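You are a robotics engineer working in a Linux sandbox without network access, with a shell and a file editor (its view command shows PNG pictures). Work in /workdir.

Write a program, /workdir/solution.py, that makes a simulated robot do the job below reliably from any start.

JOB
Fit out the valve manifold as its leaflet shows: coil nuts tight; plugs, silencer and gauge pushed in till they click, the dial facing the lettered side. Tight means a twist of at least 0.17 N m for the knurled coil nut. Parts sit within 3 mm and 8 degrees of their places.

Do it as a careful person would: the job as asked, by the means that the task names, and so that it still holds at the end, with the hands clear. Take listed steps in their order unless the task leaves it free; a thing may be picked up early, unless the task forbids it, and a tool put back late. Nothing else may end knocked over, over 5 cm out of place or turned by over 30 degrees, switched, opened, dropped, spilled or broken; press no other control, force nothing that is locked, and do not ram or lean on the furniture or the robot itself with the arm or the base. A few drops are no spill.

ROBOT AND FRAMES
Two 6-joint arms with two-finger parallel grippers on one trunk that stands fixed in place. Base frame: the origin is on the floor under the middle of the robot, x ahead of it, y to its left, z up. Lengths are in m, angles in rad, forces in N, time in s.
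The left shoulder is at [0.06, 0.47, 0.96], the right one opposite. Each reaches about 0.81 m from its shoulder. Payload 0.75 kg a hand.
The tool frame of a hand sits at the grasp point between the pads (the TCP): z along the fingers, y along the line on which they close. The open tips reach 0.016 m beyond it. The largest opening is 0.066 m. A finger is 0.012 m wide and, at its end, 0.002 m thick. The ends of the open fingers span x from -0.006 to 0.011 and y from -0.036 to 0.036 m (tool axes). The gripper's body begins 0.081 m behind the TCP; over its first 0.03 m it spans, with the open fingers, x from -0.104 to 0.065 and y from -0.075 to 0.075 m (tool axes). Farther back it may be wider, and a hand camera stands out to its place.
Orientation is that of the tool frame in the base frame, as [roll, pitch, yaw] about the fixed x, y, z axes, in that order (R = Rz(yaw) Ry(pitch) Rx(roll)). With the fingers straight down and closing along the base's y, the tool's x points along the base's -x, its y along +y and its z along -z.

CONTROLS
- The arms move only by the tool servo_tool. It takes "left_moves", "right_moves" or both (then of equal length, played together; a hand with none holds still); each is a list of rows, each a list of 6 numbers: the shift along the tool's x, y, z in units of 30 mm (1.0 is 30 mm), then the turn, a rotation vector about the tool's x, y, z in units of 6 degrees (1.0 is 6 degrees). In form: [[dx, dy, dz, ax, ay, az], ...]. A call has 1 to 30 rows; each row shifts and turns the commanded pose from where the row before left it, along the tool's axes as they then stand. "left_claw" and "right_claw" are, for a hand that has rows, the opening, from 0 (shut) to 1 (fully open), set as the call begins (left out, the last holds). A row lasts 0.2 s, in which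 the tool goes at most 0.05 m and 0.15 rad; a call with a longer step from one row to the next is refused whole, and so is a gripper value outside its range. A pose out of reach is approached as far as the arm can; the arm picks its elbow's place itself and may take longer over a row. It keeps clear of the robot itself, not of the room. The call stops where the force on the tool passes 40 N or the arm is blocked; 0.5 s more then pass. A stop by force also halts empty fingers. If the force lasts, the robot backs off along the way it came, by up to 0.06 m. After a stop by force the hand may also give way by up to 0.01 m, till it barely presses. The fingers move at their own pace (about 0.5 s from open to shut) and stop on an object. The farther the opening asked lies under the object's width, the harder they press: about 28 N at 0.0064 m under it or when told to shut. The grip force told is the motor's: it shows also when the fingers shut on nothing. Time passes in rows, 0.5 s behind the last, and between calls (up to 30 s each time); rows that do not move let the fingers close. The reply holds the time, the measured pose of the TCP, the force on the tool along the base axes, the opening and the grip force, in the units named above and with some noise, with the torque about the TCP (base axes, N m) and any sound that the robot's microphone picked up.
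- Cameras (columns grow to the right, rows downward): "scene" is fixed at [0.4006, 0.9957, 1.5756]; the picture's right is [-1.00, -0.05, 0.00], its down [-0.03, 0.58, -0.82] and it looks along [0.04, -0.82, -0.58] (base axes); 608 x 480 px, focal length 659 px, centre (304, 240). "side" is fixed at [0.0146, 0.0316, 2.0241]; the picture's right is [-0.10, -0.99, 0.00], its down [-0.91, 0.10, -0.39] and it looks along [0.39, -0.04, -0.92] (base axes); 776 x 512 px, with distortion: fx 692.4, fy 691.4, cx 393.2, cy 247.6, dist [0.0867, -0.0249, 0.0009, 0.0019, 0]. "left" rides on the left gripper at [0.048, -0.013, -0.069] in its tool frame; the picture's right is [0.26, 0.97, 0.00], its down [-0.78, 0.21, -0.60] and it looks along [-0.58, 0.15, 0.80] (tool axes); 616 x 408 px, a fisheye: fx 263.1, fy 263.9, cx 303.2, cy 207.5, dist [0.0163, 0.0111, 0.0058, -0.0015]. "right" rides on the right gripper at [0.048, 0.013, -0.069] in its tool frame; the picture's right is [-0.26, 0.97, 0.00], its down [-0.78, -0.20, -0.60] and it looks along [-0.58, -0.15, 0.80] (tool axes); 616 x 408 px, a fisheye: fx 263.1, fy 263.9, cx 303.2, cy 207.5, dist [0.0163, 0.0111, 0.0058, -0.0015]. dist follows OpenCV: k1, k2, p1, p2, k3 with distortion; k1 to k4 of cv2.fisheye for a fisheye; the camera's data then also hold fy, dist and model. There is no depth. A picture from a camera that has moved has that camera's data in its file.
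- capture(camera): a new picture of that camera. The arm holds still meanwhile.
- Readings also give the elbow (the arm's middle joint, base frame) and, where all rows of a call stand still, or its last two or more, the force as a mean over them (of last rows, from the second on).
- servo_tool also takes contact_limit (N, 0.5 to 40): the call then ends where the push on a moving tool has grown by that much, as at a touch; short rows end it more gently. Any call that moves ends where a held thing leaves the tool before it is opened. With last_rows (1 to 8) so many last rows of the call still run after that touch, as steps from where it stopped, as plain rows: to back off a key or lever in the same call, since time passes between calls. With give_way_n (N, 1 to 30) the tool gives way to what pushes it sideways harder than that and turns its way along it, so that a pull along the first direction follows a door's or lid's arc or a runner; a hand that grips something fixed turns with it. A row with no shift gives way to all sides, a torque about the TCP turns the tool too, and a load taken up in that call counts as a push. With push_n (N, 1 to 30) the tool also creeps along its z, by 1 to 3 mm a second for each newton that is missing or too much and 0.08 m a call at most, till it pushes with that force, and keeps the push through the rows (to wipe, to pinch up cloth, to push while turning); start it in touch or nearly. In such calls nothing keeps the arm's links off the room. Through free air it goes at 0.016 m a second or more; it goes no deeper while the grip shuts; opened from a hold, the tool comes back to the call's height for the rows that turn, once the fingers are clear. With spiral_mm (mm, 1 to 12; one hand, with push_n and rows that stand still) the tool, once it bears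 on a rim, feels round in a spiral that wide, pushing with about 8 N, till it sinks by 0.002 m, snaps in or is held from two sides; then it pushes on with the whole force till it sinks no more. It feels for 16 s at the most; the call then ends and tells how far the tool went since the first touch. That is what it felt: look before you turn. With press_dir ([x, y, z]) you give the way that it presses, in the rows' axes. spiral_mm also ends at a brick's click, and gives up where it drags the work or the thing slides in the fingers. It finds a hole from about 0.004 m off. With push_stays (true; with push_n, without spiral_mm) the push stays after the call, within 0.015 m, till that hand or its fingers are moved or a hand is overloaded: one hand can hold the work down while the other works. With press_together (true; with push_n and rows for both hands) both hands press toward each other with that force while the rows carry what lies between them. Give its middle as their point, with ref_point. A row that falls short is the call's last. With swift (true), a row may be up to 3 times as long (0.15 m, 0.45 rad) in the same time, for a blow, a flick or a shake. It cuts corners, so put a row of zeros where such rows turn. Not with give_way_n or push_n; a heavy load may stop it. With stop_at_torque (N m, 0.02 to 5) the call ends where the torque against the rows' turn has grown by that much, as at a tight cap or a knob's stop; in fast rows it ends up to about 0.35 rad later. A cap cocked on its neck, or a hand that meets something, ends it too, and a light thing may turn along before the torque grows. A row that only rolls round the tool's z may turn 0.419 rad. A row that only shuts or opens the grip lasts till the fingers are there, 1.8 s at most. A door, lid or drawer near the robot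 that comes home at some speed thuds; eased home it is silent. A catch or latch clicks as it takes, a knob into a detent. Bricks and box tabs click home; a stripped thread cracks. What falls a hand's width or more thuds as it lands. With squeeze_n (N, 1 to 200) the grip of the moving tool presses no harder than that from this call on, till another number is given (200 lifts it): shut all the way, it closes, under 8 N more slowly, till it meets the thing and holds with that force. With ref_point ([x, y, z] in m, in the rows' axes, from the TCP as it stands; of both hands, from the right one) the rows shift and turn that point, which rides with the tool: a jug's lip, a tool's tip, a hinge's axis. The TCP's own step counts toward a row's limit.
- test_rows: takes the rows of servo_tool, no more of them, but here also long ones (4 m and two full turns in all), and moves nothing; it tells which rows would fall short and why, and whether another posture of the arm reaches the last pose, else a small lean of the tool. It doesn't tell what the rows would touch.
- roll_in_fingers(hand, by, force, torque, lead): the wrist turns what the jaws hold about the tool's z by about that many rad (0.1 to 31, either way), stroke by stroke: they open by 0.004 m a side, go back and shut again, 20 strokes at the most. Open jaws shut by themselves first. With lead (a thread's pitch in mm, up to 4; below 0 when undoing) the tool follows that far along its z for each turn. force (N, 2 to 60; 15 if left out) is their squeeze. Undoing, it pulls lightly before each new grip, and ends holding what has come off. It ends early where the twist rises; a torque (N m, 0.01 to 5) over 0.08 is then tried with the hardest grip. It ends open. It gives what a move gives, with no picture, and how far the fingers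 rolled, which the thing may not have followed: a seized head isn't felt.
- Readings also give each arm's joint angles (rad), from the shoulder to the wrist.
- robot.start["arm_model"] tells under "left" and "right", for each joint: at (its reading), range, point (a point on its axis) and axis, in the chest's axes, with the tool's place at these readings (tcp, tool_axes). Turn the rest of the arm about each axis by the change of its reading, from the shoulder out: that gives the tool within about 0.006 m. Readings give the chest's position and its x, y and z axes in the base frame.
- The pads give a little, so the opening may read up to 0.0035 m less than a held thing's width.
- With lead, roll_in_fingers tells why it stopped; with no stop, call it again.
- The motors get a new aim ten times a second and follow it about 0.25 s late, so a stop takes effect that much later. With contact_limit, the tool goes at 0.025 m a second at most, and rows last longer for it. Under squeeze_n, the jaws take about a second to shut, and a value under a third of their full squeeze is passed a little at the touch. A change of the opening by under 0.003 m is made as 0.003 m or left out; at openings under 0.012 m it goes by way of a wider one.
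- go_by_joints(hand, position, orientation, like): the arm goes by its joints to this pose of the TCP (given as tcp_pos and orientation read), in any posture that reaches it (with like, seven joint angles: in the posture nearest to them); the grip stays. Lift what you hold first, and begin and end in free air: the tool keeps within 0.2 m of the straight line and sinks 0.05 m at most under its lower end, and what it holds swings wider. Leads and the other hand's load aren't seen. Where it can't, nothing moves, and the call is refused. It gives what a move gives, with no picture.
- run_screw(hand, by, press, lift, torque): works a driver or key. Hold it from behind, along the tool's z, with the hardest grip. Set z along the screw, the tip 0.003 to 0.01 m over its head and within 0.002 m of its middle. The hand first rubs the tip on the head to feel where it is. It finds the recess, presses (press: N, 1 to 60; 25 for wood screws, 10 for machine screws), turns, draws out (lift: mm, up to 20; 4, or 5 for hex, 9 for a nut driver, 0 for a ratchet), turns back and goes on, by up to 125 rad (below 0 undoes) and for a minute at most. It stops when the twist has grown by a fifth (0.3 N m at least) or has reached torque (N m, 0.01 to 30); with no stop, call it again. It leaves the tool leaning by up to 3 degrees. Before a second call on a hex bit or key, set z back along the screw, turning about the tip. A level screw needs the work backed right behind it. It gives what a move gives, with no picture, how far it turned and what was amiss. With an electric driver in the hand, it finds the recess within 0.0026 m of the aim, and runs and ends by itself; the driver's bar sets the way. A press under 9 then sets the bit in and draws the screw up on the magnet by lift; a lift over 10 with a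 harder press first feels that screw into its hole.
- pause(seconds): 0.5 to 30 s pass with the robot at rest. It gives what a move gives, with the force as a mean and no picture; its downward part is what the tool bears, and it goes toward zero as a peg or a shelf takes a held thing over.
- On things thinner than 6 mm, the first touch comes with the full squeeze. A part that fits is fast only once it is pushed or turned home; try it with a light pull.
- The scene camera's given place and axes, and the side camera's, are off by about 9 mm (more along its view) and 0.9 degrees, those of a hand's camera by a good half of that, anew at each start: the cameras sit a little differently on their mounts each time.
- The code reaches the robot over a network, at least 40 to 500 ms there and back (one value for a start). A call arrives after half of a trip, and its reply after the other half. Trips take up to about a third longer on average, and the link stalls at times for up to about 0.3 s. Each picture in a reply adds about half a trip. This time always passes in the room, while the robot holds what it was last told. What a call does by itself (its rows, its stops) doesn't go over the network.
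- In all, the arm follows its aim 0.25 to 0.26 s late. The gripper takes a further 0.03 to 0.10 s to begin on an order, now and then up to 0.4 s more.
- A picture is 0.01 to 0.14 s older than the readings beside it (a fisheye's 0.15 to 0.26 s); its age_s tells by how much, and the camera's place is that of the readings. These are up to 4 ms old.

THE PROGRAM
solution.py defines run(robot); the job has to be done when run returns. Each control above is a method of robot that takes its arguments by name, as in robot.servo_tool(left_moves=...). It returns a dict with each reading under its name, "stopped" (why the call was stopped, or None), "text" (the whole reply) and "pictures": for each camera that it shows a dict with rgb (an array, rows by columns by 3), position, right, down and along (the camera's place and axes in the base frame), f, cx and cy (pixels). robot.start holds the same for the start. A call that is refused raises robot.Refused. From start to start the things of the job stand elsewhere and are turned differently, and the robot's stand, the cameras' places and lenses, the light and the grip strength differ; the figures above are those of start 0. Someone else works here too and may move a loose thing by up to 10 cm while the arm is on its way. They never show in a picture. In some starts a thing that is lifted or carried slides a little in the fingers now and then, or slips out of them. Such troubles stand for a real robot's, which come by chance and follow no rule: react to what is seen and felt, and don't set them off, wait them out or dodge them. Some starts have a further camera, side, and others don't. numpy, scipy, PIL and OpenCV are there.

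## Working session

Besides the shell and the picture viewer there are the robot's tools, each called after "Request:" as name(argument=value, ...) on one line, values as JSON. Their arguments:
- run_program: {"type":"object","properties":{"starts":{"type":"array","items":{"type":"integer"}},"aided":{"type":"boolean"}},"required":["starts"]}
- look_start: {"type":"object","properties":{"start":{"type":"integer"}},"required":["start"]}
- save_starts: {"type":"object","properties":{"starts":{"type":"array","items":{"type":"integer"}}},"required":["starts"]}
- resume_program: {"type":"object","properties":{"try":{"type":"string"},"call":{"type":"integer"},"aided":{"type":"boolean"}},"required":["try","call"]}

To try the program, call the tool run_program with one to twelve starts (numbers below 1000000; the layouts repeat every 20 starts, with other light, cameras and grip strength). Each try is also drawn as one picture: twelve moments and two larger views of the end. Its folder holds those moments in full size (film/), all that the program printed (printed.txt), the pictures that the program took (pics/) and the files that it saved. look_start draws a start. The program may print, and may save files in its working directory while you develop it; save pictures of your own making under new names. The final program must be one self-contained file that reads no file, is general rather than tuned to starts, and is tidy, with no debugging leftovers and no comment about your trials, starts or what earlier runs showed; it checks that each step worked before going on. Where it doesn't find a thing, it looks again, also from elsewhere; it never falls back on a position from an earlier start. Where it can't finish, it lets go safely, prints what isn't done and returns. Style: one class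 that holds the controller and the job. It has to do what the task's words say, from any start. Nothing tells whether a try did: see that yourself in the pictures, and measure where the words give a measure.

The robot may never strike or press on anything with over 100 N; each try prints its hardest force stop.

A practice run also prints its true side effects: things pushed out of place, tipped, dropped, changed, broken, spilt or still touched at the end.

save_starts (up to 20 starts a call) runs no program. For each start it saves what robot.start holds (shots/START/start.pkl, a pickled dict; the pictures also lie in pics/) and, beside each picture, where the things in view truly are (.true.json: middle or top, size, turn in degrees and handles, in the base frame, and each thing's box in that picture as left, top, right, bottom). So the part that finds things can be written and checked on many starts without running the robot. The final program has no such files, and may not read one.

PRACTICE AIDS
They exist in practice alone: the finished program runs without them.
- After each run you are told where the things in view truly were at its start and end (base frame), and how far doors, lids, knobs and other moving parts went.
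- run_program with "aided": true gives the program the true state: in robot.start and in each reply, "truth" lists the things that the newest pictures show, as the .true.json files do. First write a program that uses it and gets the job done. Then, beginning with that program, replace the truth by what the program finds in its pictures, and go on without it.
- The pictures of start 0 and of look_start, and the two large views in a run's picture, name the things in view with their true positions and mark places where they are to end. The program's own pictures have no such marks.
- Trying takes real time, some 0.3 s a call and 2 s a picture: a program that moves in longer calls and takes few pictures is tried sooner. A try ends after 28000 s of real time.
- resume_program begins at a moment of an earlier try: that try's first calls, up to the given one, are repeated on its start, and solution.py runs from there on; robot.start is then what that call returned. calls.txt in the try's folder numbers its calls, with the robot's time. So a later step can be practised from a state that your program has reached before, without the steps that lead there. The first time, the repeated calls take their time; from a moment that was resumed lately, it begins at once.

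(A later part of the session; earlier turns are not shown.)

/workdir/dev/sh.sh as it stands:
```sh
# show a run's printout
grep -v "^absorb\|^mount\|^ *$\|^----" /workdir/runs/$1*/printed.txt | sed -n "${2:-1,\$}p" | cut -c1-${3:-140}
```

Request:
run_program(starts=[23])

```text
start 23: the program ran to its end; ended at 648 s after 303 calls; force stops 0; side effects: none; picture: runs/026_start23/film.png
truly, at the start (base frame, m): solenoid coil middle [0.572, 0.267, 0.766], turned -20.0 degrees; solenoid coil middle [0.577, 0.193, 0.766], turned -98.0 degrees; solenoid coil middle [0.571, 0.121, 0.766], turned -170.0 degrees; knurled coil nut middle [0.49, 0.26, 0.755], turned -90.0 degrees; knurled coil nut middle [0.49, 0.194, 0.755], turned -90.0 degrees; knurled coil nut middle [0.49, 0.128, 0.755], turned -90.0 degrees; pressure gauge middle [0.59, -0.21, 0.787], turned -90.0 degrees; blanking plug middle [0.52, -0.21, 0.772], turned -90.0 degrees; blanking plug middle [0.52, -0.29, 0.772], turned -90.0 degrees; bronze silencer middle [0.59, -0.29, 0.78], turned -90.0 degrees; valve kit board middle [0.52, -0.03, 0.754], turned -90.0 degrees; valve manifold middle [0.55, -0.03, 0.79], turned -90.0 degrees
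truly, at the end (base frame, m): solenoid coil middle [0.433, 0.126, 0.806], turned -91.0 degrees; solenoid coil middle [0.432, 0.07, 0.806], turned -92.0 degrees; solenoid coil middle [0.432, 0.014, 0.806], turned -91.0 degrees; knurled coil nut middle [0.408, 0.044, 0.8], turned 75.0 degrees; knurled coil nut middle [0.425, 0.014, 0.832], turned -154.0 degrees; knurled coil nut middle [0.392, 0.029, 0.795], turned -134.0 degrees; pressure gauge middle [0.589, -0.209, 0.787], turned -90.0 degrees; blanking plug middle [0.519, -0.209, 0.772], turned -90.0 degrees; blanking plug middle [0.519, -0.289, 0.772], turned -90.0 degrees; bronze silencer middle [0.589, -0.289, 0.78], turned -90.0 degrees; sliding jaw middle [0.61, 0.478, 0.751], turned 92.0 degrees; valve manifold middle [0.404, 0.071, 0.79], turned -91.0 degrees; clamping knob middle [0.697, 0.458, 0.758], turned -90.0 degrees; fixed jaw middle [0.61, 0.542, 0.751], turned 92.0 degrees
   try: _run(r)
         ~~~~^^^
  File "solution.py", line 1469, in run
    ManifoldFitter(robot).work()
    ~~~~~~~~~~~~~~~~~~~~~~~~~~^^
  File "solution.py", line 1458, in work
    self.fill(left, self.seats[:6])
    ~~~~~~~~~^^^^^^^^^^^^^^^^^^^^^^
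  File "solution.py", line 1428, in fill
    raise Trouble("the %s isn't in place" % seat.name)
<run_path>.Trouble: the coil nut 1 isn't in place

------------------------------------------------------------------------------------------------------------------------------------------------------------------------------------------------------------------------------------------------------------------------------------------------------------------------------------------------------------------------------------------------------------------------------------------------------------------------------------------------------------------------------------------------------------------------------------------------------------------------------------------------------------------------------------------------------------------------------------------------------------------------------------------------------------------------------------------------------------------------------------------------------------------------------------------------------------------------------------------------------------------------------------------------------------------------------------------------------------------------------------------------------------------------------------------------------------------------------------------------------------------------------------------------------------------------------------------------------------------------------------------------------------------------------------------------------------------------------------------------------------------------------------------------------------------------------------------------------------------------------------------------------------------------------------------------------------------------------------------------------------------------------------------------------------------------------------------------------------------------------------------------------------------------------------------------------------------------------------------------------------------------------------------------------------------------------------------------------------------------------------------------------------------------------------
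```

```bash
cd /workdir/dev; sh sh.sh 026 '1,$' 150 | grep -n "" | sed -n '/CHECKPOINT L/,$p' | head -330
```

```text
106:CHECKPOINT L call 54 clock 6657
107: #55[120] l servo 17 claw=1.00 p [471.4 234.2 935.9] F [-9  6 -2] w 65.7 g 0 Tz 0.02 
108:spot coil False [571.78 127.13 743.81] 0.21 1.0 178
109:fit012 coil sup 1.0 178 [571.78 127.13 743.81] [  0.01   0.23 -79.76]
110:spot coil False [571.14 193.85 744.71] 0.41 1.0 169
111:fit013 coil sup 1.0 169 [571.14 193.85 744.71] [ 0.39  0.12 -7.71]
112:spot coil False [570.59 259.99 745.21] 0.37 0.92 185
113:fit014 coil sup 0.92 185 [570.59 259.99 745.21] [ 0.08  0.39 69.74]
114:spot coil nut False [490.73 259.86 744.72] 0.03 0.84 134
115:fit015 coil nut sup 0.84 134 [490.73 259.86 744.72] [-0.01 -0.03 -0.54]
116:spot coil nut False [491.32 193.06 743.46] 0.08 0.83 133
117:fit016 coil nut sup 0.83 133 [491.32 193.06 743.46] [-0.04  0.08 -3.39]
118:spot coil nut False [491.81 125.95 742.52] 0.14 0.97 134
119:fit017 coil nut sup 0.97 134 [491.81 125.95 742.52] [ 0.09  0.1  -2.13]
120:plan True 16.66 [-0.   -0.    0.03 -0.    2.79 -0.  ] [0.57 0.13 0.74]
121: #57[128] l servo 12 claw=0.66 p [570.5 133.3 811.1] F [ 4 -2  4] w 43.8 g 0 Tz -0.09 
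122:fit018 coil sup 1.0 167 [569.21 127.08 745.89] [  0.09   0.14 -79.87]
123: #59[129] l servo 1  p [568.2 132.4 801.6] F [ 21 -11  -4] w 43.8 g 0 Tz -0.07 
124: #60[131] l servo 6 contact_limit=12.00 p [567.6 131.2 801.1] F [-2  2  0] w 43.8 g 0 Tz -0.05 stopped in row 1 (left hand): the force on the tool cha
125:fit019 coil sup 1.0 166 [569.15 127.18 745.92] [  0.26   0.16 -79.81]
126:   pick miss [ -7.47  -0.72 -22.07   0.17  -0.02   0.21]
127:coil 1: the fingers didn't get round the coil
128: #62[132] l servo 2 claw=0.91 p [567.4 130.8 801.3] F [ 3 -2  0] w 59.7 g 0 Tz -0.06 
129: #63[134] l servo 5  p [568.1 130.2 850.3] F [-1  0 -6] w 59.7 g 0 Tz 0.07 
130:plan True 16.63 [-0.    0.    0.03 -0.    2.79 -0.  ] [0.57 0.13 0.75]
131: #64[138] l servo 7 claw=0.66 p [568.1 130.6 823.6] F [ 4 -2  4] w 43.8 g 0 Tz -0.07 
132:fit020 coil sup 1.0 169 [569.38 126.83 745.99] [ -0.1    0.37 -80.24]
133: #66[140] l servo 3  p [566.5 130.9 803. ] F [-17   8   1] w 43.8 g 0 Tz -0.02 
134: #67[142] l servo 6 contact_limit=12.00 p [569.  130.8 779.3] F [ 2 -1  0] w 43.8 g 0 Tz 0.00 stopped in row 6 (left hand): the force on the tool chan
135:fit021 coil sup 0.92 162 [569.12 127.03 746.18] [  0.16   0.16 -79.93]
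136:   pick miss [-0.49  0.58 -1.14  0.74  0.11  0.11]
137: #69[144] l servo 4 claw=0.00 p [569.5 130.7 779.3] F [ 9 -4  0] w 29.4 g 33 Tz -0.07 
138: #70[146] l servo 5  p [570.5 131.1 829.1] F [ 0  0 -8] w 29.4 g 33 Tz 0.08 
139: #71[151] l servo 22  p [423.5  12.3 886.5] F [-2  4  2] w 29.4 g 33 Tz 0.05 
140:fit022 held coil sup 0.71 162 [427.67  12.05 853.39] [ 0.07 -0.85 -0.69]
141:   held change [-0.09 -0.02  0.02 -0.06  0.01 -0.15]
142:fit023 manifold sup 0.83 780 [404.7   68.42 744.49] [ 0.48 -0.01 -1.03]
143:   line [ 1.9   0.45 68.87  0.02 -0.92  0.33]
144: #73[154] l servo 5  p [422.   12.  874.3] F [ 1 -3  2] w 29.4 g 33 Tz 0.12 
145:fit024 held coil sup 0.75 162 [425.94  11.74 841.09] [ 0.07 -0.43 -1.03]
146:   held change [-0.01 -0.03 -0.06 -0.06  0.09 -0.11]
147:fit025 manifold sup 0.79 762 [404.49  68.12 745.29] [ 0.4  -0.01 -0.87]
148:   line [ 0.29  0.29 55.69  0.02 -0.45 -0.16]
149: #75[156] l servo 3  p [421.   11.8 867.7] F [-8 13  0] w 29.4 g 34 Tz 0.04 
150:   line [-0.81  0.12 48.77 -0.08  0.07 -0.25]
151: #76[160] l servo 15 contact_limit=6.00 p [422.   11.7 819.7] F [-3  6 -1] w 29.4 g 34 Tz -0.11 stopped in row 14 (left hand): the force on the tool c
152:   touch [ 0.31 -0.21  0.76 -0.42 -0.19 -0.18]
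153: #77[162] l servo 2 claw=0.69 p [421.9  11.7 819.8] F [-3  4 -1] w 45.3 g 0 Tz -0.06 
154: #78[164] l servo 5  p [421.9  11.  869.2] F [ 0  0 -7] w 45.3 g 0 Tz -0.11 
155:fit026 manifold sup 0.69 815 [404.21  67.8  745.53] [ 0.29  0.   -0.87]
156:fit027 seated coil sup 0.79 165 [425.11  11.26 786.3 ] [ 0.54 -0.04 -0.93]
157:SEATED coil 1 [-0.14  0.11  0.32  0.28 -0.03 -0.07]
158:CHECKPOINT coil1 call 79 clock 6706
159:plan True 4.01 [0.   0.   0.03 0.   3.14 0.  ] [0.57 0.19 0.74]
160: #80[169] l servo 15 claw=0.66 p [571.7 192.7 817.8] F [ 4 -3  4] w 45.3 g 0 Tz 0.01 
161:fit028 coil sup 0.91 174 [569.67 192.5  747.97] [ 0.35 -0.12 -7.95]
162: #82[170] l servo 2  p [570.7 193.  809.6] F [ 4 -2  3] w 45.3 g 0 Tz -0.01 
163: #83[173] l servo 7 contact_limit=12.00 p [568.6 191.2 781.7] F [1 1 4] w 45.3 g 0 Tz -0.04 
164:fit029 coil sup 0.83 169 [569.73 192.88 747.54] [ 0.31 -0.12 -8.12]
165:   pick miss [ 0.82 -1.6  -1.54 -0.09  0.29  0.01]
166: #85[175] l servo 4 claw=0.00 p [569.  191.4 780.9] F [-12   7   4] w 29.4 g 33 Tz -0.03 
167: #86[177] l servo 5  p [567.3 191.6 818.5] F [ 1 -1 -7] w 29.4 g 33 Tz -0.02 
168: #87[180] l servo 13  p [421.6  67.9 879.1] F [ 6 -5  2] w 29.4 g 33 Tz 0.00 
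169:fit030 held coil sup 0.78 168 [422.03  68.15 845.35] [ 0.7   1.56 -0.69]
170:   held change [-0.14 -0.13 -0.46  0.16  1.73  0.26]
171:fit031 manifold sup 0.86 639 [404.92  67.98 745.26] [ 0.51 -0.11 -0.73]
172:   line [-4.8   0.81 59.55  0.63  1.58  0.04]
173: #89[182] l servo 3  p [424.4  69.1 873.8] F [ 15 -17  -2] w 29.4 g 33 Tz 0.00 
174:fit032 held coil sup 0.83 168 [425.75  68.98 840.03] [ 0.18 -0.01 -0.67]
175:   held change [-0.   -0.07  0.01 -0.03  0.01  0.18]
176:fit033 manifold sup 0.85 612 [404.34  67.6  745.66] [ 0.4  -0.07 -0.78]
177:   line [-0.56  1.99 53.84  0.14 -0.01  0.11]
178: #91[185] l servo 3  p [425.8  68.  873.6] F [-12  13  -2] w 29.4 g 33 Tz 0.02 
179:   line [ 0.96  0.94 53.46  0.02 -0.17  0.28]
180: #92[187] l servo 16 contact_limit=6.00 p [425.   67.  852.4] F [-6  8 -5] w 29.4 g 33 Tz 0.02 stopped in row 7 (left hand): the force on the tool cha
181:   touch [-0.   -0.06 32.29  0.03  0.11 -0.1 ]
182: #93[207] l servo 3 push_n=8.00 spiral_mm=4.00 p [426.4  67.5 819.5] F [  1 -14  15] w 29.4 g 34 Tz -0.03  the left tool went since the first touch: [
183: #94[209] l servo 2 contact_limit=6.00 p [426.1  67.5 819.6] F [-3  2  0] w 29.4 g 33 Tz -0.02 stopped in row 1 (left hand): the force on the tool cha
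184:   touch [ 0.71 -0.13 -0.53 -0.8   0.79 -1.58]
185: #95[211] l servo 2 claw=0.69 p [425.8  67.1 819.6] F [ 4 -5  1] w 45.3 g 0 Tz 0.02 
186: #96[212] l servo 5  p [426.7  65.5 865.3] F [ 0 -1 -6] w 45.3 g 0 Tz 0.01 
187:fit034 manifold sup 0.7 719 [404.41  67.44 746.16] [ 0.39  0.1  -0.82]
188:fit035 seated coil sup 0.76 169 [426.54  66.69 787.76] [ 0.45 -0.13 -2.88]
189:SEATED coil 2 [-0.03 -0.02  1.04  0.1  -0.23 -2.03]
190:CHECKPOINT coil2 call 97 clock 6769
191:plan True 5.16 [0.   0.   0.03 0.   3.14 0.  ] [0.57 0.26 0.75]
192: #98[219] l servo 15 claw=0.66 p [571.7 257.  821.4] F [ 3 -2  4] w 45.3 g 0 Tz -0.06 
193:fit036 coil sup 0.86 174 [569.84 258.41 748.6 ] [-0.07 -0.04 69.69]
194: #100[220] l servo 2  p [569.9 258.5 809.2] F [ 3 -1  3] w 45.3 g 0 Tz -0.01 
195: #101[222] l servo 7 contact_limit=12.00 p [565.8 259.2 792.8] F [-8  3 -1] w 45.3 g 0 Tz -0.02 stopped in row 4 (left hand): the force on the tool ch
196:fit037 coil sup 0.8 169 [569.75 258.65 748.24] [ 0.06 -0.03 69.74]
197:   pick miss [  0.82   3.93 -11.92  -0.94   0.04   0.27]
198:coil 3: the fingers didn't get round the coil
199: #103[224] l servo 2 claw=0.93 p [565.6 259.2 792.7] F [-8  3  0] w 61.2 g 0 Tz -0.04 
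200: #104[226] l servo 5  p [565.7 259.9 841.2] F [ 0  1 -7] w 61.2 g 0 Tz 0.02 
201:plan True 5.09 [0.   0.   0.03 0.   3.14 0.  ] [0.57 0.26 0.75]
202: #105[229] l servo 7 claw=0.66 p [570.2 259.5 826.2] F [ 3 -1  4] w 43.2 g 0 Tz -0.03 
203:fit038 coil sup 0.88 175 [569.71 258.49 748.52] [ 0.07 -0.03 69.63]
204: #107[231] l servo 3  p [567.2 259.9 805.4] F [-15   6   2] w 43.2 g 0 Tz 0.00 
205: #108[233] l servo 6 contact_limit=12.00 p [570.3 257.8 780.5] F [ 3 -2  3] w 43.2 g 0 Tz -0.08 
206:fit039 coil sup 0.77 168 [569.87 258.85 748.3 ] [ 0.23 -0.03 69.99]
207:   pick miss [ 0.77 -0.68  0.37  0.11 -0.08  0.68]
208: #110[236] l servo 4 claw=0.00 p [570.4 257.9 779.7] F [ 6 -1  9] w 29.4 g 33 Tz 0.02 
209: #111[237] l servo 5  p [568.4 257.9 815.1] F [-1  0 -8] w 29.4 g 34 Tz -0.04 
210: #112[242] l servo 21  p [426.2 123.3 883. ] F [ 1 -1  1] w 29.4 g 33 Tz -0.01 
211:fit040 held coil sup 0.8 168 [427.33 123.27 851.08] [ 0.17 -0.16 -1.14]
212:   held change [ 0.31 -0.07 -0.5   0.01  0.2   0.08]
213:fit041 manifold sup 0.77 500 [405.13  67.02 746.25] [ 0.14 -0.18 -0.87]
214:   line [-0.52  0.7  64.12  0.16 -0.15 -0.27]
215: #114[245] l servo 4  p [426.5 123.5 874. ] F [ 1 -1  3] w 29.4 g 33 Tz -0.03 
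216:fit042 held coil sup 0.76 168 [427.64 123.53 842.  ] [ 0.27  0.   -0.89]
217:   held change [ 0.12  0.05 -0.08  0.04 -0.13 -0.03]
218:fit043 manifold sup 0.77 476 [405.13  67.08 746.58] [ 0.05 -0.16 -0.88]
219:   line [-0.25  0.82 54.81  0.26  0.01 -0.01]
220: #116[247] l servo 3  p [427.6 123.7 868.9] F [ 1 -2  3] w 29.4 g 33 Tz -0.01 
221:   line [ 1.1   0.79 49.65 -0.03 -0.44  0.17]
222: #117[251] l servo 15 contact_limit=6.00 p [426.1 123.5 819.4] F [-5  5 -3] w 29.4 g 33 Tz 0.00 stopped in row 15 (left hand): the force on the tool c
223:   touch [-0.57  0.58  0.17 -0.07 -0.05 -0.26]
224: #118[253] l servo 2 claw=0.69 p [426.5 123.6 819.5] F [-2  2  0] w 45.3 g 0 Tz 0.06 
225: #119[255] l servo 5  p [426.4 123.  865.3] F [ 0 -1 -7] w 45.3 g 0 Tz 0.03 
226:fit044 manifold sup 0.61 565 [404.8   67.3  746.19] [ 0.16 -0.07 -0.96]
227:fit045 seated coil sup 0.72 170 [427.19 123.11 787.76] [ 0.2  -0.49 -1.46]
228:SEATED coil 3 [-0.49  0.29  0.87  0.06 -0.42 -0.5 ]
229:CHECKPOINT coil3 call 120 clock 6815
230:plan True 6.65 [ 0.   -0.    0.02  0.    3.14  0.  ] [0.49 0.13 0.74]
231: #121[269] l servo 30 claw=0.58 p [492.4 126.6 794.3] F [ 3 -3  4] w 38.4 g 0 Tz 0.00 
232: #122[270] l servo 1 claw=0.58 p [492.4 126.9 793.1] F [0 0 3] w 38.4 g 0 Tz -0.01 
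233:fit046 coil nut sup 0.95 131 [488.35 126.92 747.37] [  -0.3     0.01 -166.54]
234: #124[272] l servo 2  p [487.5 126.5 783.9] F [3 0 4] w 38.4 g 0 Tz -0.08 
235: #125[274] l servo 5 contact_limit=12.00 p [486.8 127.2 764.6] F [ 9 -8 -1] w 38.4 g 0 Tz 0.00 stopped in row 5 (left hand): the force on the tool cha
236:fit047 coil nut sup 0.87 124 [488.89 127.4  748.13] [  -0.35   -0.06 -167.04]
237:   pick miss [-2.2  -0.26  3.19  0.31 -0.08  0.  ]
238: #127[277] l servo 4 claw=0.00 p [486.7 127.1 764.5] F [0 0 0] w 23.4 g 33 Tz 0.01 
239: #128[278] l servo 5  p [486.8 127.3 810.4] F [ 0  1 -7] w 23.4 g 32 Tz 0.00 
240: #129[284] l servo 26  p [427.4   7.3 877.9] F [ 12 -16   1] w 23.4 g 33 Tz 0.00 
241:fit048 held coil nut sup 0.76 108 [426.12   8.63 861.48] [ -0.16  -0.26 -45.87]
242:   held change [ 0.15  0.07 -0.07 -0.17  0.78 -0.  ]
243:fit049 manifold sup 0.78 347 [404.4   67.22 746.68] [ 0.46 -0.02 -0.91]
244:   line [ 1.61 -0.65 37.95 -0.06 -0.31  0.05]
245: #131[288] l servo 7  p [426.    8.6 858.7] F [ 18 -22   0] w 23.4 g 33 Tz 0.01 
246:fit050 held coil nut sup 0.8 110 [424.56  10.02 842.39] [ -0.13   0.32 -45.87]
247:   held change [-0.07 -0.07  0.07 -0.18  0.09  0.  ]
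248:fit051 manifold sup 0.77 309 [404.57  66.94 746.74] [ 0.53 -0.06 -0.91]
249:   line [-0.82 -0.65 18.85 -0.26  0.22  0.04]
250: #133[290] l servo 3  p [428.2   9.  855.3] F [-5  5  2] w 23.4 g 32 Tz 0.04 
251:   line [ 0.41  1.35 15.34  0.2  -0.3  -0.36]
252: #134[291] l servo 6 contact_limit=6.00 p [426.9   8.7 849.9] F [-12  13  -2] w 22.2 g 32 Tz 0.04 stopped in row 3 (left hand): the force on the tool 
253:   touch [-0.45  0.23 10.04  0.26  0.39 -0.42]
254: #135[294] l servo 8 stop_at_torque=0.15 p [425.7  11.  848.4] F [ 15 -19   5] w 22.2 g 32 Tz 0.01 
255: #136[296] l servo 2 claw=0.58 p [425.7  10.9 848.6] F [-5  7  0] w 38.1 g 0 Tz -0.01 
256: #137[299] l servo 15  p [426.3  10.6 851.3] F [-5  7 -1] w 38.1 g 0 Tz -0.02 
257: #138[300] l servo 1  p [428.1   8.  850.7] F [ 10 -13   1] w 38.1 g 0 Tz -0.04 
258: #139[302] l servo 2 claw=0.00 p [428.1   8.6 846. ] F [ 7 -8  0] w 23.4 g 33 Tz 0.01 
259: #140[305] l servo 15 stop_at_torque=0.15 p [425.4   8.  851.5] F [ 0 -4  2] w 22.2 g 33 Tz -0.04 
260: #141[306] l servo 2 claw=0.58 p [427.9   8.8 851.5] F [  7 -10   0] w 38.1 g 0 Tz 0.02 
261: #142[310] l servo 15  p [429.2   7.7 854.8] F [ 0 -1  0] w 38.1 g 0 Tz -0.05 
262: #143[311] l servo 1  p [428.9   7.9 851.4] F [ 7 -9  0] w 38.1 g 0 Tz -0.03 
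263: #144[312] l servo 2 claw=0.00 p [429.    7.8 851.5] F [-1  1 -1] w 0.0 g 25 Tz 0.01 
264: #145[316] l servo 15 stop_at_torque=0.15 p [429.1   8.4 851.5] F [ 6 -7  0] w 0.0 g 25 Tz -0.03 
265:coil nut 1: the coil nut came off its thread
266: #146[318] l servo 2 claw=0.24 p [428.7   8.2 851.5] F [  8 -12   1] w 15.9 g 0 Tz -0.04 
267: #147[319] l servo 5  p [428.8   8.1 903.6] F [-13  18  -3] w 15.9 g 0 Tz -0.01 
268: #148[326] l servo 27 claw=1.00 p [470.3 234.4 934.5] F [11 -6  0] w 66.0 g 0 Tz -0.04 
269: #150[329] l servo 6 claw=1.00 p [452.1 128.9 936.2] F [-10  10  -2] w 66.0 g 0 Tz -0.01 
270:spot coil nut True [489.23 192.06 746.45] 0.0 0.0 0
271: #152[334] l servo 9 claw=1.00 p [371.4 293.6 935.4] F [ 9 -5  0] w 66.0 g 0 Tz 0.02 
272:spot coil nut True [494.82 190.48 743.18] 0.98 1.0 66
273: #154[339] l servo 9 claw=1.00 p [550.  211.7 933.9] F [-14   6  -3] w 66.0 g 0 Tz 0.04 
274:spot coil nut False [ 612.03 -411.54  746.41] 0.06 0.43 138
275:spot coil nut False [ 597.62 -257.56  746.65] 0.06 0.32 133
276:spot coil nut True [ 617.62 -393.65  757.12] 88.41 0.78 124
277:fit052 coil nut sup 0.78 124 [ 617.62 -393.65  757.12] [ 107.37   30.94 -110.38]
278:plan True 4.62 [0.   0.   0.02 0.   3.14 0.  ] [0.49 0.19 0.74]
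279: #156[349] l servo 9 claw=0.58 p [493.4 194.5 789.6] F [ 3 -1  4] w 38.1 g 0 Tz -0.02 
280:fit053 coil nut sup 0.98 132 [489.74 192.85 748.48] [  0.02   0.12 -18.35]
281: #158[351] l servo 1  p [491.3 192.9 787.2] F [ 2 -2  4] w 38.1 g 0 Tz -0.04 
282: #159[353] l servo 5 contact_limit=12.00 p [487.9 192.4 767.9] F [ 2 -2  4] w 38.1 g 0 Tz 0.03 
283:fit054 coil nut sup 0.93 123 [490.04 192.83 748.47] [  0.13   0.2  -18.41]
284:   pick miss [ 1.93 -1.07  0.14  0.07  0.25 -0.16]
285: #161[355] l servo 4 claw=0.00 p [488.  192.6 767.4] F [ 3 -2  9] w 22.2 g 34 Tz -0.01 
286: #162[357] l servo 5  p [486.9 193.3 806.8] F [0 1 0] w 0.0 g 26 Tz 0.04 stopped in row 5 (left hand): the held thing left the tool; the commanded pos
287:coil nut 1: the coil nut slipped out of the fingers
288: #163[359] l servo 2 claw=0.24 p [486.9 193.4 806.8] F [0 1 1] w 15.9 g 0 Tz 0.00 
289: #164[360] l servo 5  p [486.3 192.9 851.8] F [-1  0 -7] w 15.9 g 0 Tz 0.02 
290: #165[363] l servo 9 claw=1.00 p [411.6 242.9 939.7] F [11 -6  0] w 66.0 g 0 Tz 0.06 
291:spot coil nut False [485.43 191.46 745.26] 0.13 0.93 134
292:fit055 coil nut sup 0.93 134 [485.43 191.46 745.26] [0.04 0.12 0.15]
293:plan True 5.39 [0.   0.   0.02 0.   3.14 0.  ] [0.49 0.19 0.75]
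294: #167[375] l servo 14 claw=0.58 p [485.4 189.2 797.1] F [ 2 -1  4] w 37.8 g 0 Tz -0.01 
295:fit056 coil nut sup 0.95 133 [482.53 192.7  748.06] [ -0.04   0.11 -89.49]
296: #169[377] l servo 2  p [482.9 192.3 787.3] F [ 2 -2  4] w 37.8 g 0 Tz 0.04 
297: #170[379] l servo 5 contact_limit=12.00 p [482.2 192.4 768.2] F [ 3 -2  4] w 37.8 g 0 Tz -0.08 
298:fit057 coil nut sup 0.9 124 [482.36 193.04 748.09] [ -0.02   0.16 -89.73]
299:   pick miss [-0.59 -0.21 -0.55 -0.12 -0.21 -0.07]
300: #172[381] l servo 4 claw=0.00 p [481.8 192.6 767.3] F [-10   6   5] w 23.7 g 33 Tz -0.04 
301: #173[383] l servo 5  p [480.3 193.7 807.2] F [-1  0 -6] w 23.7 g 33 Tz 0.00 
302: #174[387] l servo 16  p [428.4   9.5 883.1] F [ 11 -14   2] w 23.7 g 33 Tz -0.02 
303:fit058 held coil nut sup 0.83 101 [428.75   9.39 863.62] [  0.26  -1.05 -45.71]
304:   held change [ 0.27 -0.02 -0.28  0.    0.31  0.  ]
305:fit059 manifold sup 0.8 336 [404.84  66.84 746.56] [ 0.4   0.06 -0.93]
306:   line [ 2.31  1.58 40.18  0.63 -0.86  0.21]
307: #176[390] l servo 7  p [425.5  10.3 856.8] F [ 2 -4  3] w 23.7 g 33 Tz 0.03 
308:fit060 held coil nut sup 0.83 103 [425.32  10.57 837.42] [  0.52   0.63 -46.05]
309:   held change [-0.22 -0.03  0.17 -0.    0.54  0.  ]
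310:fit061 manifold sup 0.79 332 [404.98  66.82 746.73] [ 0.46 -0.19 -0.93]
311:   line [-0.85  0.17 13.78  0.21  0.76 -0.12]
312: #178[392] l servo 2  p [424.8  10.8 850.7] F [ 14 -19  -4] w 23.7 g 33 Tz -0.04 
313:fit062 held coil nut sup 0.87 103 [425.59   9.96 831.56] [  0.25   0.42 -45.77]
314:   held change [ 1.38  0.03  0.19 -0.02  0.11 -0.  ]
315:fit063 manifold sup 0.77 325 [405.06  66.75 746.66] [ 0.48 -0.3  -0.96]
316:   line [-0.24  0.05  7.97  0.04  0.46  0.19]
317: #180[395] l servo 3  p [424.5  11.2 850.9] F [ 19 -25  -2] w 23.7 g 33 Tz 0.02 
318:   line [-0.7   0.06  8.08 -0.13  0.28  0.02]
319: #181[397] l servo 5 contact_limit=6.00 p [424.7  11.1 850.8] F [-8  9 -2] w 23.7 g 33 Tz -0.02 stopped in row 1 (left hand): the force on the tool ch
320:   touch [-0.4   0.1   8.   -0.24 -0.    0.02]
321: #182[399] l servo 8 stop_at_torque=0.15 p [426.   10.3 850.6] F [ 13 -16   1] w 23.7 g 33 Tz 0.01 
322: #183[401] l servo 2 claw=0.58 p [426.   10.2 850.7] F [-5  7 -1] w 37.8 g 0 Tz -0.02 
323: #184[405] l servo 15  p [424.9  11.9 849.9] F [-3  3 -2] w 37.8 g 0 Tz 0.02 
324: #185[406] l servo 1  p [425.3  12.1 850.5] F [ 9 -9  0] w 37.8 g 0 Tz -0.04 
325: #186[407] l servo 2 claw=0.00 p [424.8  11.7 850.5] F [ 2 -3  0] w 22.2 g 33 Tz -0.02 
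326: #187[411] l servo 15 stop_at_torque=0.15 p [424.2  11.3 849.5] F [-9 10  1] w 22.2 g 33 Tz 0.03 
327: #188[413] l servo 2 claw=0.58 p [424.3  11.3 849.6] F [-4  5  0] w 38.1 g 0 Tz 0.01 
328: #189[416] l servo 15  p [425.   12.  849.8] F [  8 -10   0] w 38.1 g 0 Tz 0.00 
329: #190[417] l servo 1  p [426.1  11.5 849.1] F [ 13 -14   1] w 38.1 g 0 Tz -0.03 
330: #191[418] l servo 2 claw=0.00 p [424.9  11.  849.3] F [-14  16  -4] w 23.7 g 33 Tz 0.00 
331: #192[422] l servo 15 stop_at_torque=0.15 p [426.1  10.1 849.8] F [ 1 -2 -1] w 22.2 g 33 Tz 0.09 
332: #193[424] l servo 2 claw=0.58 p [426.1  10.8 850.1] F [-3  4 -3] w 38.1 g 0 Tz -0.02 
333: #194[427] l servo 15  p [425.8  11.  850.2] F [ 10 -12   0] w 38.1 g 0 Tz -0.01 
334: #195[428] l servo 1  p [426.3  11.3 849.7] F [ 0  1 -1] w 38.1 g 0 Tz -0.02 
335: #196[429] l servo 2 claw=0.00 p [424.9  10.6 849.8] F [-5  7  0] w 23.7 g 33 Tz -0.03 
336: #197[433] l servo 15 stop_at_torque=0.15 p [425.1  10.7 849.2] F [-9 10  0] w 23.4 g 33 Tz 0.00 
337: #198[434] l servo 2 claw=0.58 p [425.1  10.7 849.2] F [-4  5 -1] w 37.5 g 0 Tz -0.02 
338: #199[438] l servo 15  p [426.2  10.6 851.3] F [-6  8 -2] w 37.5 g 0 Tz -0.01 
339: #200[439] l servo 1  p [426.   10.6 851.9] F [-8 11 -3] w 37.5 g 0 Tz -0.02 
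340: #201[440] l servo 2 claw=0.00 p [425.4   9.9 851.6] F [ 4 -7  1] w 23.4 g 33 Tz 0.01 
341: #202[444] l servo 15 stop_at_torque=0.15 p [426.4  10.1 851.1] F [ 11 -14   5] w 22.2 g 34 Tz -0.01 
342: #203[446] l servo 2 claw=0.58 p [426.4  10.  851.3] F [-5  6  0] w 38.1 g 0 Tz -0.04 
343: #204[450] l servo 15  p [426.   10.8 851. ] F [ 0  0 -2] w 38.1 g 0 Tz 0.02 
344: #205[450] l servo 1  p [425.4  11.2 849.8] F [ 10 -13   1] w 38.1 g 0 Tz -0.02 
345: #206[452] l servo 2 claw=0.00 p [425.1  11.  849.9] F [-6  7  0] w 23.4 g 33 Tz 0.00 
346: #207[455] l servo 15 stop_at_torque=0.15 p [425.3  10.5 848.8] F [ 10 -10   0] w 22.2 g 33 Tz 0.07 
347: #208[458] l servo 2 claw=0.58 p [425.4  10.5 848.8] F [-4  3  0] w 38.1 g 0 Tz -0.01 
348: #209[461] l servo 15  p [425.7  11.2 850.3] F [-2  4  0] w 38.1 g 0 Tz -0.02 
349: #210[462] l servo 1  p [426.7  10.4 849.1] F [ 11 -14   1] w 38.1 g 0 Tz -0.02 
350: #211[463] l servo 2 claw=0.00 p [425.5   9.5 848.4] F [-5  5  1] w 23.4 g 33 Tz 0.03 
351: #212[467] l servo 15 stop_at_torque=0.15 p [426.5  10.1 848.6] F [-5  7 -1] w 22.2 g 33 Tz 0.04 
352: #213[469] l servo 2 claw=0.58 p [426.5  10.  848.6] F [-3  4 -1] w 38.1 g 0 Tz -0.03 
353: #214[473] l servo 15  p [426.8  10.4 850.6] F [-7  9 -3] w 38.1 g 0 Tz -0.02 
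354: #215[474] l servo 1  p [426.   10.4 848.8] F [ 11 -14   1] w 38.1 g 0 Tz -0.04 
355: #216[475] l servo 2 claw=0.00 p [425.5  10.  848.7] F [ 14 -19   3] w 23.7 g 33 Tz -0.01 
356: #217[477] l servo 15 stop_at_torque=0.15 p [422.2  11.3 848.8] F [0 1 1] w 22.5 g 33 Tz -0.22 stopped in row 8 (left hand): the torque grew by the am
357: #218[479] l servo 12 stop_at_torque=0.30 p [422.7  11.3 848.9] F [-5  6 -1] w 22.2 g 33 Tz -0.10 stopped in row 4 (left hand): the torque grew by the
358:   twist [-0.2  -0.21 -0.1 ] None
359: #219[480] l servo 2 claw=0.58 p [423.   11.4 849.1] F [-9 11 -1] w 38.1 g 0 Tz 0.01 
360: #220[482] l servo 6  p [422.9  11.5 847.9] F [ 10 -12   2] w 38.1 g 0 Tz 0.01 
361: #221[483] l servo 1  p [423.8  10.6 847.7] F [-4  4  0] w 38.1 g 0 Tz -0.05 
362: #222[485] l servo 2 claw=0.00 p [425.   11.  847.9] F [-13  16  -1] w 22.2 g 32 Tz -0.03 
363: #223[486] l servo 15 stop_at_torque=0.15 p [425.6  10.  848.1] F [-4  5  0] w 22.2 g 32 Tz -0.10 stopped in row 2 (left hand): the torque grew by the
364: #224[487] l servo 13 stop_at_torque=0.30 p [425.4  10.5 848.1] F [-1  3  0] w 22.5 g 33 Tz -0.03 stopped in row 4 (left hand): the torque grew by the
365:   twist [-0.09 -0.01 -0.03] None
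366: #225[489] l servo 2 claw=0.58 p [425.4  10.4 848.2] F [-2  4 -1] w 38.4 g 0 Tz 0.00 
367: #226[490] l servo 1  p [425.2  10.7 848.4] F [-7  9 -2] w 38.4 g 0 Tz -0.03 
368: #227[490] l servo 1  p [426.   10.1 848.5] F [  9 -12   1] w 38.4 g 0 Tz -0.01 
369: #228[492] l servo 2 claw=0.00 p [425.5   9.9 848.5] F [-10  12  -1] w 22.2 g 33 Tz 0.00 
370: #229[493] l servo 15 stop_at_torque=0.15 p [426.2   8.7 848.8] F [-5  5  0] w 22.5 g 33 Tz -0.11 stopped in row 2 (left hand): the torque grew by the
371: #230[494] l servo 13 stop_at_torque=0.30 p [426.   9. 849.] F [-1  2  0] w 22.5 g 33 Tz -0.05 stopped in row 4 (left hand): the torque grew by the am
372:   twist [ 0.13  0.12 -0.05] None
373: #231[496] l servo 2 claw=0.58 p [426.   9. 849.] F [-3  4 -1] w 38.4 g 0 Tz -0.02 
374: #232[496] l servo 1  p [425.9   9.  849.3] F [-11  15  -2] w 38.4 g 0 Tz -0.05 
375: #233[497] l servo 1  p [426.    9.  849.4] F [ 0  0 -2] w 38.4 g 0 Tz -0.03 
376: #234[499] l servo 2 claw=0.00 p [426.    9.1 849.4] F [ 2 -3  0] w 22.2 g 33 Tz -0.07 
377: #235[500] l servo 15 stop_at_torque=0.15 p [426.8   5.5 850.1] F [2 0 0] w 21.6 g 33 Tz -0.34 stopped in row 2 (left hand): the torque grew by the am
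378: #236[503] l servo 13 stop_at_torque=0.30 p [418.8  -0.7 851.6] F [-9 11 -1] w 0.0 g 24 Tz -0.05 stopped in row 11 (left hand): the held thing left th
379:   twist [-0.11 -0.12 -0.05] None
380:coil nut 1: the coil nut came off its thread
381: #237[504] l servo 2 claw=0.24 p [417.2  -1.7 851.7] F [-7 10 -2] w 15.9 g 0 Tz 0.01 
382: #238[506] l servo 5  p [419.3  -0.8 900.6] F [-15  18  -2] w 15.9 g 0 Tz -0.04 
383: #239[512] l servo 22 claw=1.00 p [470.4 233.6 935.9] F [11 -6  0] w 65.7 g 0 Tz -0.02 
384: #241[515] l servo 6 claw=1.00 p [452.1 128.  937. ] F [-9  9 -2] w 65.7 g 0 Tz 0.02 
385: #243[519] l servo 9 claw=1.00 p [369.5 292.8 934.3] F [ 8 -6  0] w 65.7 g 0 Tz -0.02 
386: #245[523] l servo 9 claw=1.00 p [551.5 211.1 933.4] F [-14   7  -2] w 65.7 g 0 Tz -0.04 
387:spot coil nut False [ 597.61 -258.09  746.7 ] 0.06 0.32 133
388:spot coil nut True [ 588.67 -232.99  752.76] 90.11 0.34 126
389: #247[528] l servo 8 claw=1.00 p [449.  318.1 893.4] F [10 -4 -2] w 65.7 g 0 Tz 0.09 
390:spot coil nut False [ 621.13 -299.4   742.78] 0.14 0.34 139
391:spot coil nut True [ 619.87 -379.46  771.78] 87.12 0.82 127
392:fit064 coil nut sup 0.82 127 [ 619.87 -379.46  771.78] [ 109.05   26.16 -114.61]
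393:plan True 4.46 [0.   0.   0.02 0.   3.14 0.  ] [0.49 0.26 0.74]
394: #249[538] l servo 12 claw=0.58 p [489.9 260.4 793.9] F [2 0 4] w 37.8 g 0 Tz 0.00 
395:fit065 coil nut sup 0.98 132 [490.55 258.58 748.72] [ -0.01  -0.02 -30.98]
396: #251[540] l servo 2  p [490.7 258.3 786. ] F [-6  2  3] w 37.8 g 0 Tz 0.01 
397: #252[542] l servo 5 contact_limit=12.00 p [489.8 258.4 768.8] F [3 0 4] w 37.8 g 0 Tz -0.02 
398:fit066 coil nut sup 0.9 124 [490.44 258.72 748.78] [  0.03  -0.07 -30.61]
399:   pick miss [ 0.37 -0.55 -0.47  0.1  -0.26 -0.06]
400: #254[544] l servo 4 claw=0.00 p [489.6 258.7 768.3] F [-4  2  4] w 23.7 g 33 Tz 0.02 
401: #255[546] l servo 5  p [486.8 259.9 807.9] F [ 0  1 -7] w 23.7 g 33 Tz -0.05 
402: #256[550] l servo 17  p [426.    8.9 882.9] F [ 10 -12   3] w 22.2 g 33 Tz -0.03 
403:fit067 held coil nut sup 0.82 80 [429.76   5.4  862.63] [  0.09  -0.54 -45.81]
404:   held change [ 4.06  0.22 -0.82  0.01  0.52 -0.  ]
405:fit068 manifold sup 0.83 324 [403.07  68.65 746.24] [ 0.31  0.06 -0.96]
406:   line [ 8.5  -0.51 39.42  0.27 -0.46  0.14]
407: #258[553] l servo 7  p [421.1  14.7 858.5] F [ 17 -22   1] w 22.2 g 33 Tz 0.06 
408:fit069 held coil nut sup 0.87 78 [424.7   11.32 838.12] [  0.03  -0.16 -46.18]
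409:   held change [ 0.07  0.02 -0.04 -0.02 -0.41  0.  ]
410:fit070 manifold sup 0.79 317 [403.43  68.97 747.13] [ 0.52 -0.23 -0.97]
411:   line [ 0.8  -0.01 14.11  0.07 -0.14 -0.21]
412: #260[556] l servo 2  p [421.   15.4 858.6] F [ 16 -20   0] w 22.2 g 32 Tz -0.02 
413:   line [ 0.27  0.37 14.    0.06 -0.08  0.19]
414: #261[557] l servo 6 contact_limit=6.00 p [420.9  15.7 858.7] F [-1 -1  0] w 22.2 g 33 Tz -0.03 stopped in row 1 (left hand): the force on the tool ch
415:   touch [ 0.03  0.45 14.12 -0.11 -0.25  0.2 ]
416: #262[559] l servo 8 stop_at_torque=0.15 p [420.7  16.3 858.5] F [ 11 -15   7] w 22.2 g 33 Tz 0.00 
417: #263[561] l servo 2 claw=0.58 p [420.7  16.2 858.7] F [-7  9 -2] w 38.1 g 0 Tz -0.02 
418: #264[565] l servo 15  p [420.9  17.9 856. ] F [-5  6 -2] w 38.1 g 0 Tz -0.04 
419: #265[566] l servo 1  p [422.2  16.  857.8] F [  9 -10   1] w 38.1 g 0 Tz 0.00 
420: #266[567] l servo 2 claw=0.00 p [421.9  15.6 858.1] F [-3  4  0] w 22.5 g 33 Tz -0.02 
421: #267[571] l servo 15 stop_at_torque=0.15 p [423.1  14.7 862.2] F [ 6 -7  1] w 22.2 g 34 Tz 0.00 
422: #268[573] l servo 2 claw=0.58 p [422.9  14.6 861.6] F [ 5 -8  1] w 38.4 g 0 Tz 0.03 
423: #269[576] l servo 15  p [421.9  15.9 857.5] F [ 11 -13   1] w 38.4 g 0 Tz -0.02 
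424: #270[577] l servo 1  p [421.3  16.1 856.5] F [-6  7 -3] w 38.4 g 0 Tz -0.02 
425: #271[578] l servo 2 claw=0.00 p [421.5  16.2 856.8] F [1 0 1] w 22.2 g 33 Tz 0.03 
426: #272[582] l servo 15 stop_at_torque=0.15 p [421.9  15.  859.8] F [-10  14  -3] w 22.2 g 33 Tz 0.05 
427: #273[584] l servo 2 claw=0.58 p [421.9  14.9 860. ] F [ 7 -9  2] w 38.1 g 0 Tz 0.03 
428: #274[588] l servo 15  p [422.2  14.6 861.3] F [-1  0  0] w 38.1 g 0 Tz -0.03 
429: #275[588] l servo 1  p [422.6  14.1 862.5] F [-12  15  -2] w 38.1 g 0 Tz -0.03 
430: #276[590] l servo 2 claw=0.00 p [422.4  13.6 862.9] F [-11  14   0] w 22.2 g 33 Tz -0.01 
431: #277[594] l servo 15 stop_at_torque=0.15 p [421.9  13.6 862.1] F [-9 12  0] w 21.9 g 33 Tz 0.00 
432: #278[595] l servo 2 claw=0.58 p [421.9  14.7 862.7] F [-7 10 -2] w 38.1 g 0 Tz -0.01 
433: #279[599] l servo 15  p [423.3  14.2 864.2] F [ 5 -4  2] w 38.1 g 0 Tz 0.00 
434: #280[600] l servo 1  p [422.8  14.7 863.4] F [ 7 -8  3] w 38.1 g 0 Tz 0.00 
435: #281[601] l servo 2 claw=0.00 p [422.3  15.  863.5] F [-13  17  -1] w 22.5 g 33 Tz 0.02 
```

```bash
cd /workdir/runs/026_start23; ls pics | tail -30 | tr '\n' ' '; cd /workdir/dev; cat mont.py; cat devtools.py | head -70
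```

```text
214_left.json 214_left.png 280_left.json 280_left.png 282_left.json 282_left.png 284_left.json 284_left.png 287_left.json 287_left.png 289_left.json 289_left.png 291_left.json 291_left.png 294_left.json 294_left.png 298_left.json 298_left.png 301_left.json 301_left.png 330_left.json 330_left.png 333_left.json 333_left.png 335_left.json 335_left.png 337_left.json 337_left.png 339_left.json 339_left.png import cv2,numpy as np,sys
def m(names,out,sc=1.5,cols=2,crop=None):
    ims=[]
    for n in names:
        im=cv2.imread(n)
        if crop: im=im[crop[1]:crop[3],crop[0]:crop[2]]
        im=cv2.resize(cv2.rotate(im,cv2.ROTATE_180) if ('left' in n or 'right' in n) else im,None,fx=sc,fy=sc,interpolation=cv2.INTER_CUBIC)
        cv2.putText(im,n.split('/')[-1],(5,20),0,0.6,(0,255,255),2); ims.append(im)
    H=max(i.shape[0] for i in ims);W=max(i.shape[1] for i in ims)
    ims=[cv2.copyMakeBorder(i,0,H-i.shape[0],0,W-i.shape[1],0) for i in ims]
    while len(ims)%cols: ims.append(ims[0]*0)
    cv2.imwrite(out,np.vstack([np.hstack(ims[i:i+cols]) for i in range(0,len(ims),cols)]))
if __name__=='__main__':
    m(sys.argv[4:],sys.argv[1],float(sys.argv[2]),int(sys.argv[3]))
from core import *
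import json, pickle
np.set_printoptions(precision=2,suppress=True,linewidth=170)
def load(path):
    p=json.load(open(path[:-4]+'.json')); p['rgb']=cv2.imread(path)[...,::-1]
    return make_view(p)
COL=[(255,255,0),(0,255,0),(0,255,255),(255,255,255),(255,0,255),(0,128,255)]
def draw(view,seens,sc=3,gain=1.0,rot=True,crop=None):
    im=cv2.resize(np.clip(view.rgb[...,::-1]*gain,0,255).astype(np.uint8),None,fx=sc,fy=sc,interpolation=cv2.INTER_CUBIC)
    for s in seens:
        for p,t in zip(s.pixels,s.tints):
            q=(p+0.5)*sc-0.5
            cv2.circle(im,(int(round(q[0]*16)),int(round(q[1]*16))),14,COL[t],-1,cv2.LINE_AA,4)
    if crop is not None:
        P=np.vstack([s.pixels for s in seens]); a=np.maximum(P.min(0)-crop,0); b=np.minimum(P.max(0)+crop,view.size)
        im=im[int(a[1]*sc):int(b[1]*sc),int(a[0]*sc):int(b[0]*sc)]
    return cv2.rotate(im,cv2.ROTATE_180) if rot and view.model=='fisheye' else im
def tile(ims,out,cols=2):
    H=max(i.shape[0] for i in ims);W=max(i.shape[1] for i in ims)
    ims=[cv2.copyMakeBorder(i,0,H-i.shape[0],0,W-i.shape[1],0) for i in ims]
    while len(ims)%cols: ims.append(ims[0]*0)
    cv2.imwrite(out,np.vstack([np.hstack(ims[i:i+cols]) for i in range(0,len(ims),cols)]))
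def bundle(make,par,views,poses,free,reaches=(6,4,3,2,2),covers=None,verbose=True,posesig=None,extra=None):
    """joint fit of shape parameters and poses (object in camera frame)"""
    par=dict(par); poses=list(poses); p0=list(poses)
    for reach in reaches:
        sh=make(par); n=len(free); N=n+6*len(views); H=np.zeros((N,N)); g=np.zeros(N); rs=[]
        E0=np.vstack([s.edges for s in sh]); dE=[]
        for k in free:
            for eps in (1e-3,-1e-3):
                E=np.vstack([s.edges for s in make({**par,k:par[k]+eps})])
                if len(E)==len(E0): break
            dE.append((E[:,:3]-E0[:,:3])/eps)
        from scipy.spatial import cKDTree
        tr=cKDTree(E0[:,:3])
        for i,(v,T) in enumerate(zip(views,poses)):
            s=outline(v,sh,T,covers[i] if covers else ()); off,w=match_edges(v,s,reach); idx=tr.query(s.points)[1]
            w=w*np.clip(1-(off/(reach+0.5))**2,0,1)**2/(1+(off/1.0)**2)
            J=np.zeros((len(off),N))
            for j in range(n): J[:,j]=np.sum((project(v,apply(T,s.points+dE[j][idx]*0.01))-s.pixels)*s.normals,1)/0.01
            for j in range(6):
                d=np.zeros(6);d[j]=1e-5
                J[:,n+6*i+j]=np.sum((project(v,apply(T@nudge(d),s.points))-s.pixels)*s.normals,1)/1e-5
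            H+=J.T@(J*w[:,None]); g+=J.T@(w*off); rs.append((np.sqrt((w*off**2).sum()/w.sum()),np.mean((w>0.1)&(abs(off)<1))))
            if posesig is not None:
                sl=slice(n+6*i,n+6*i+6); W=np.diag(1/np.array(posesig)**2); H[sl,sl]+=W; g[sl]-=W@step_of(inverse(p0[i])@T)
        H[np.arange(n),np.arange(n)]+=0.5
        d=np.linalg.solve(H+1e-3*np.eye(N),g)
        for j,k in enumerate(free): par[k]+=d[j]
        poses=[T@nudge(d[n+6*i:n+6*i+6]) for i,T in enumerate(poses)]
    if verbose: print(np.array(rs).T); print({k:round(float(par[k]),2) for k in free})
    return par,poses
def run_views(run):
    import glob
    d=glob.glob('/workdir/runs/%s*'%run)[0]
    log=pickle.load(open(d+'/log.pkl','rb')); f=open(d+'/views.pkl','rb'); out=[]
    while True:
        try: m=pickle.load(f)
        except EOFError: return out
        v=make_view(log[m['i']][2]['pictures'][m['arm']]); v.pose=m['pose']; v.meta=m
        v.covers=moved(finger_shape(m['opening']),m['mount']); out.append(v)
```

```bash
cd /workdir/runs/026_start23/pics; python3 ../../../dev/mont.py /tmp/m.png 1.3 2 330_left.png 333_left.png 335_left.png 339_left.png
```

```text
(no output)
```

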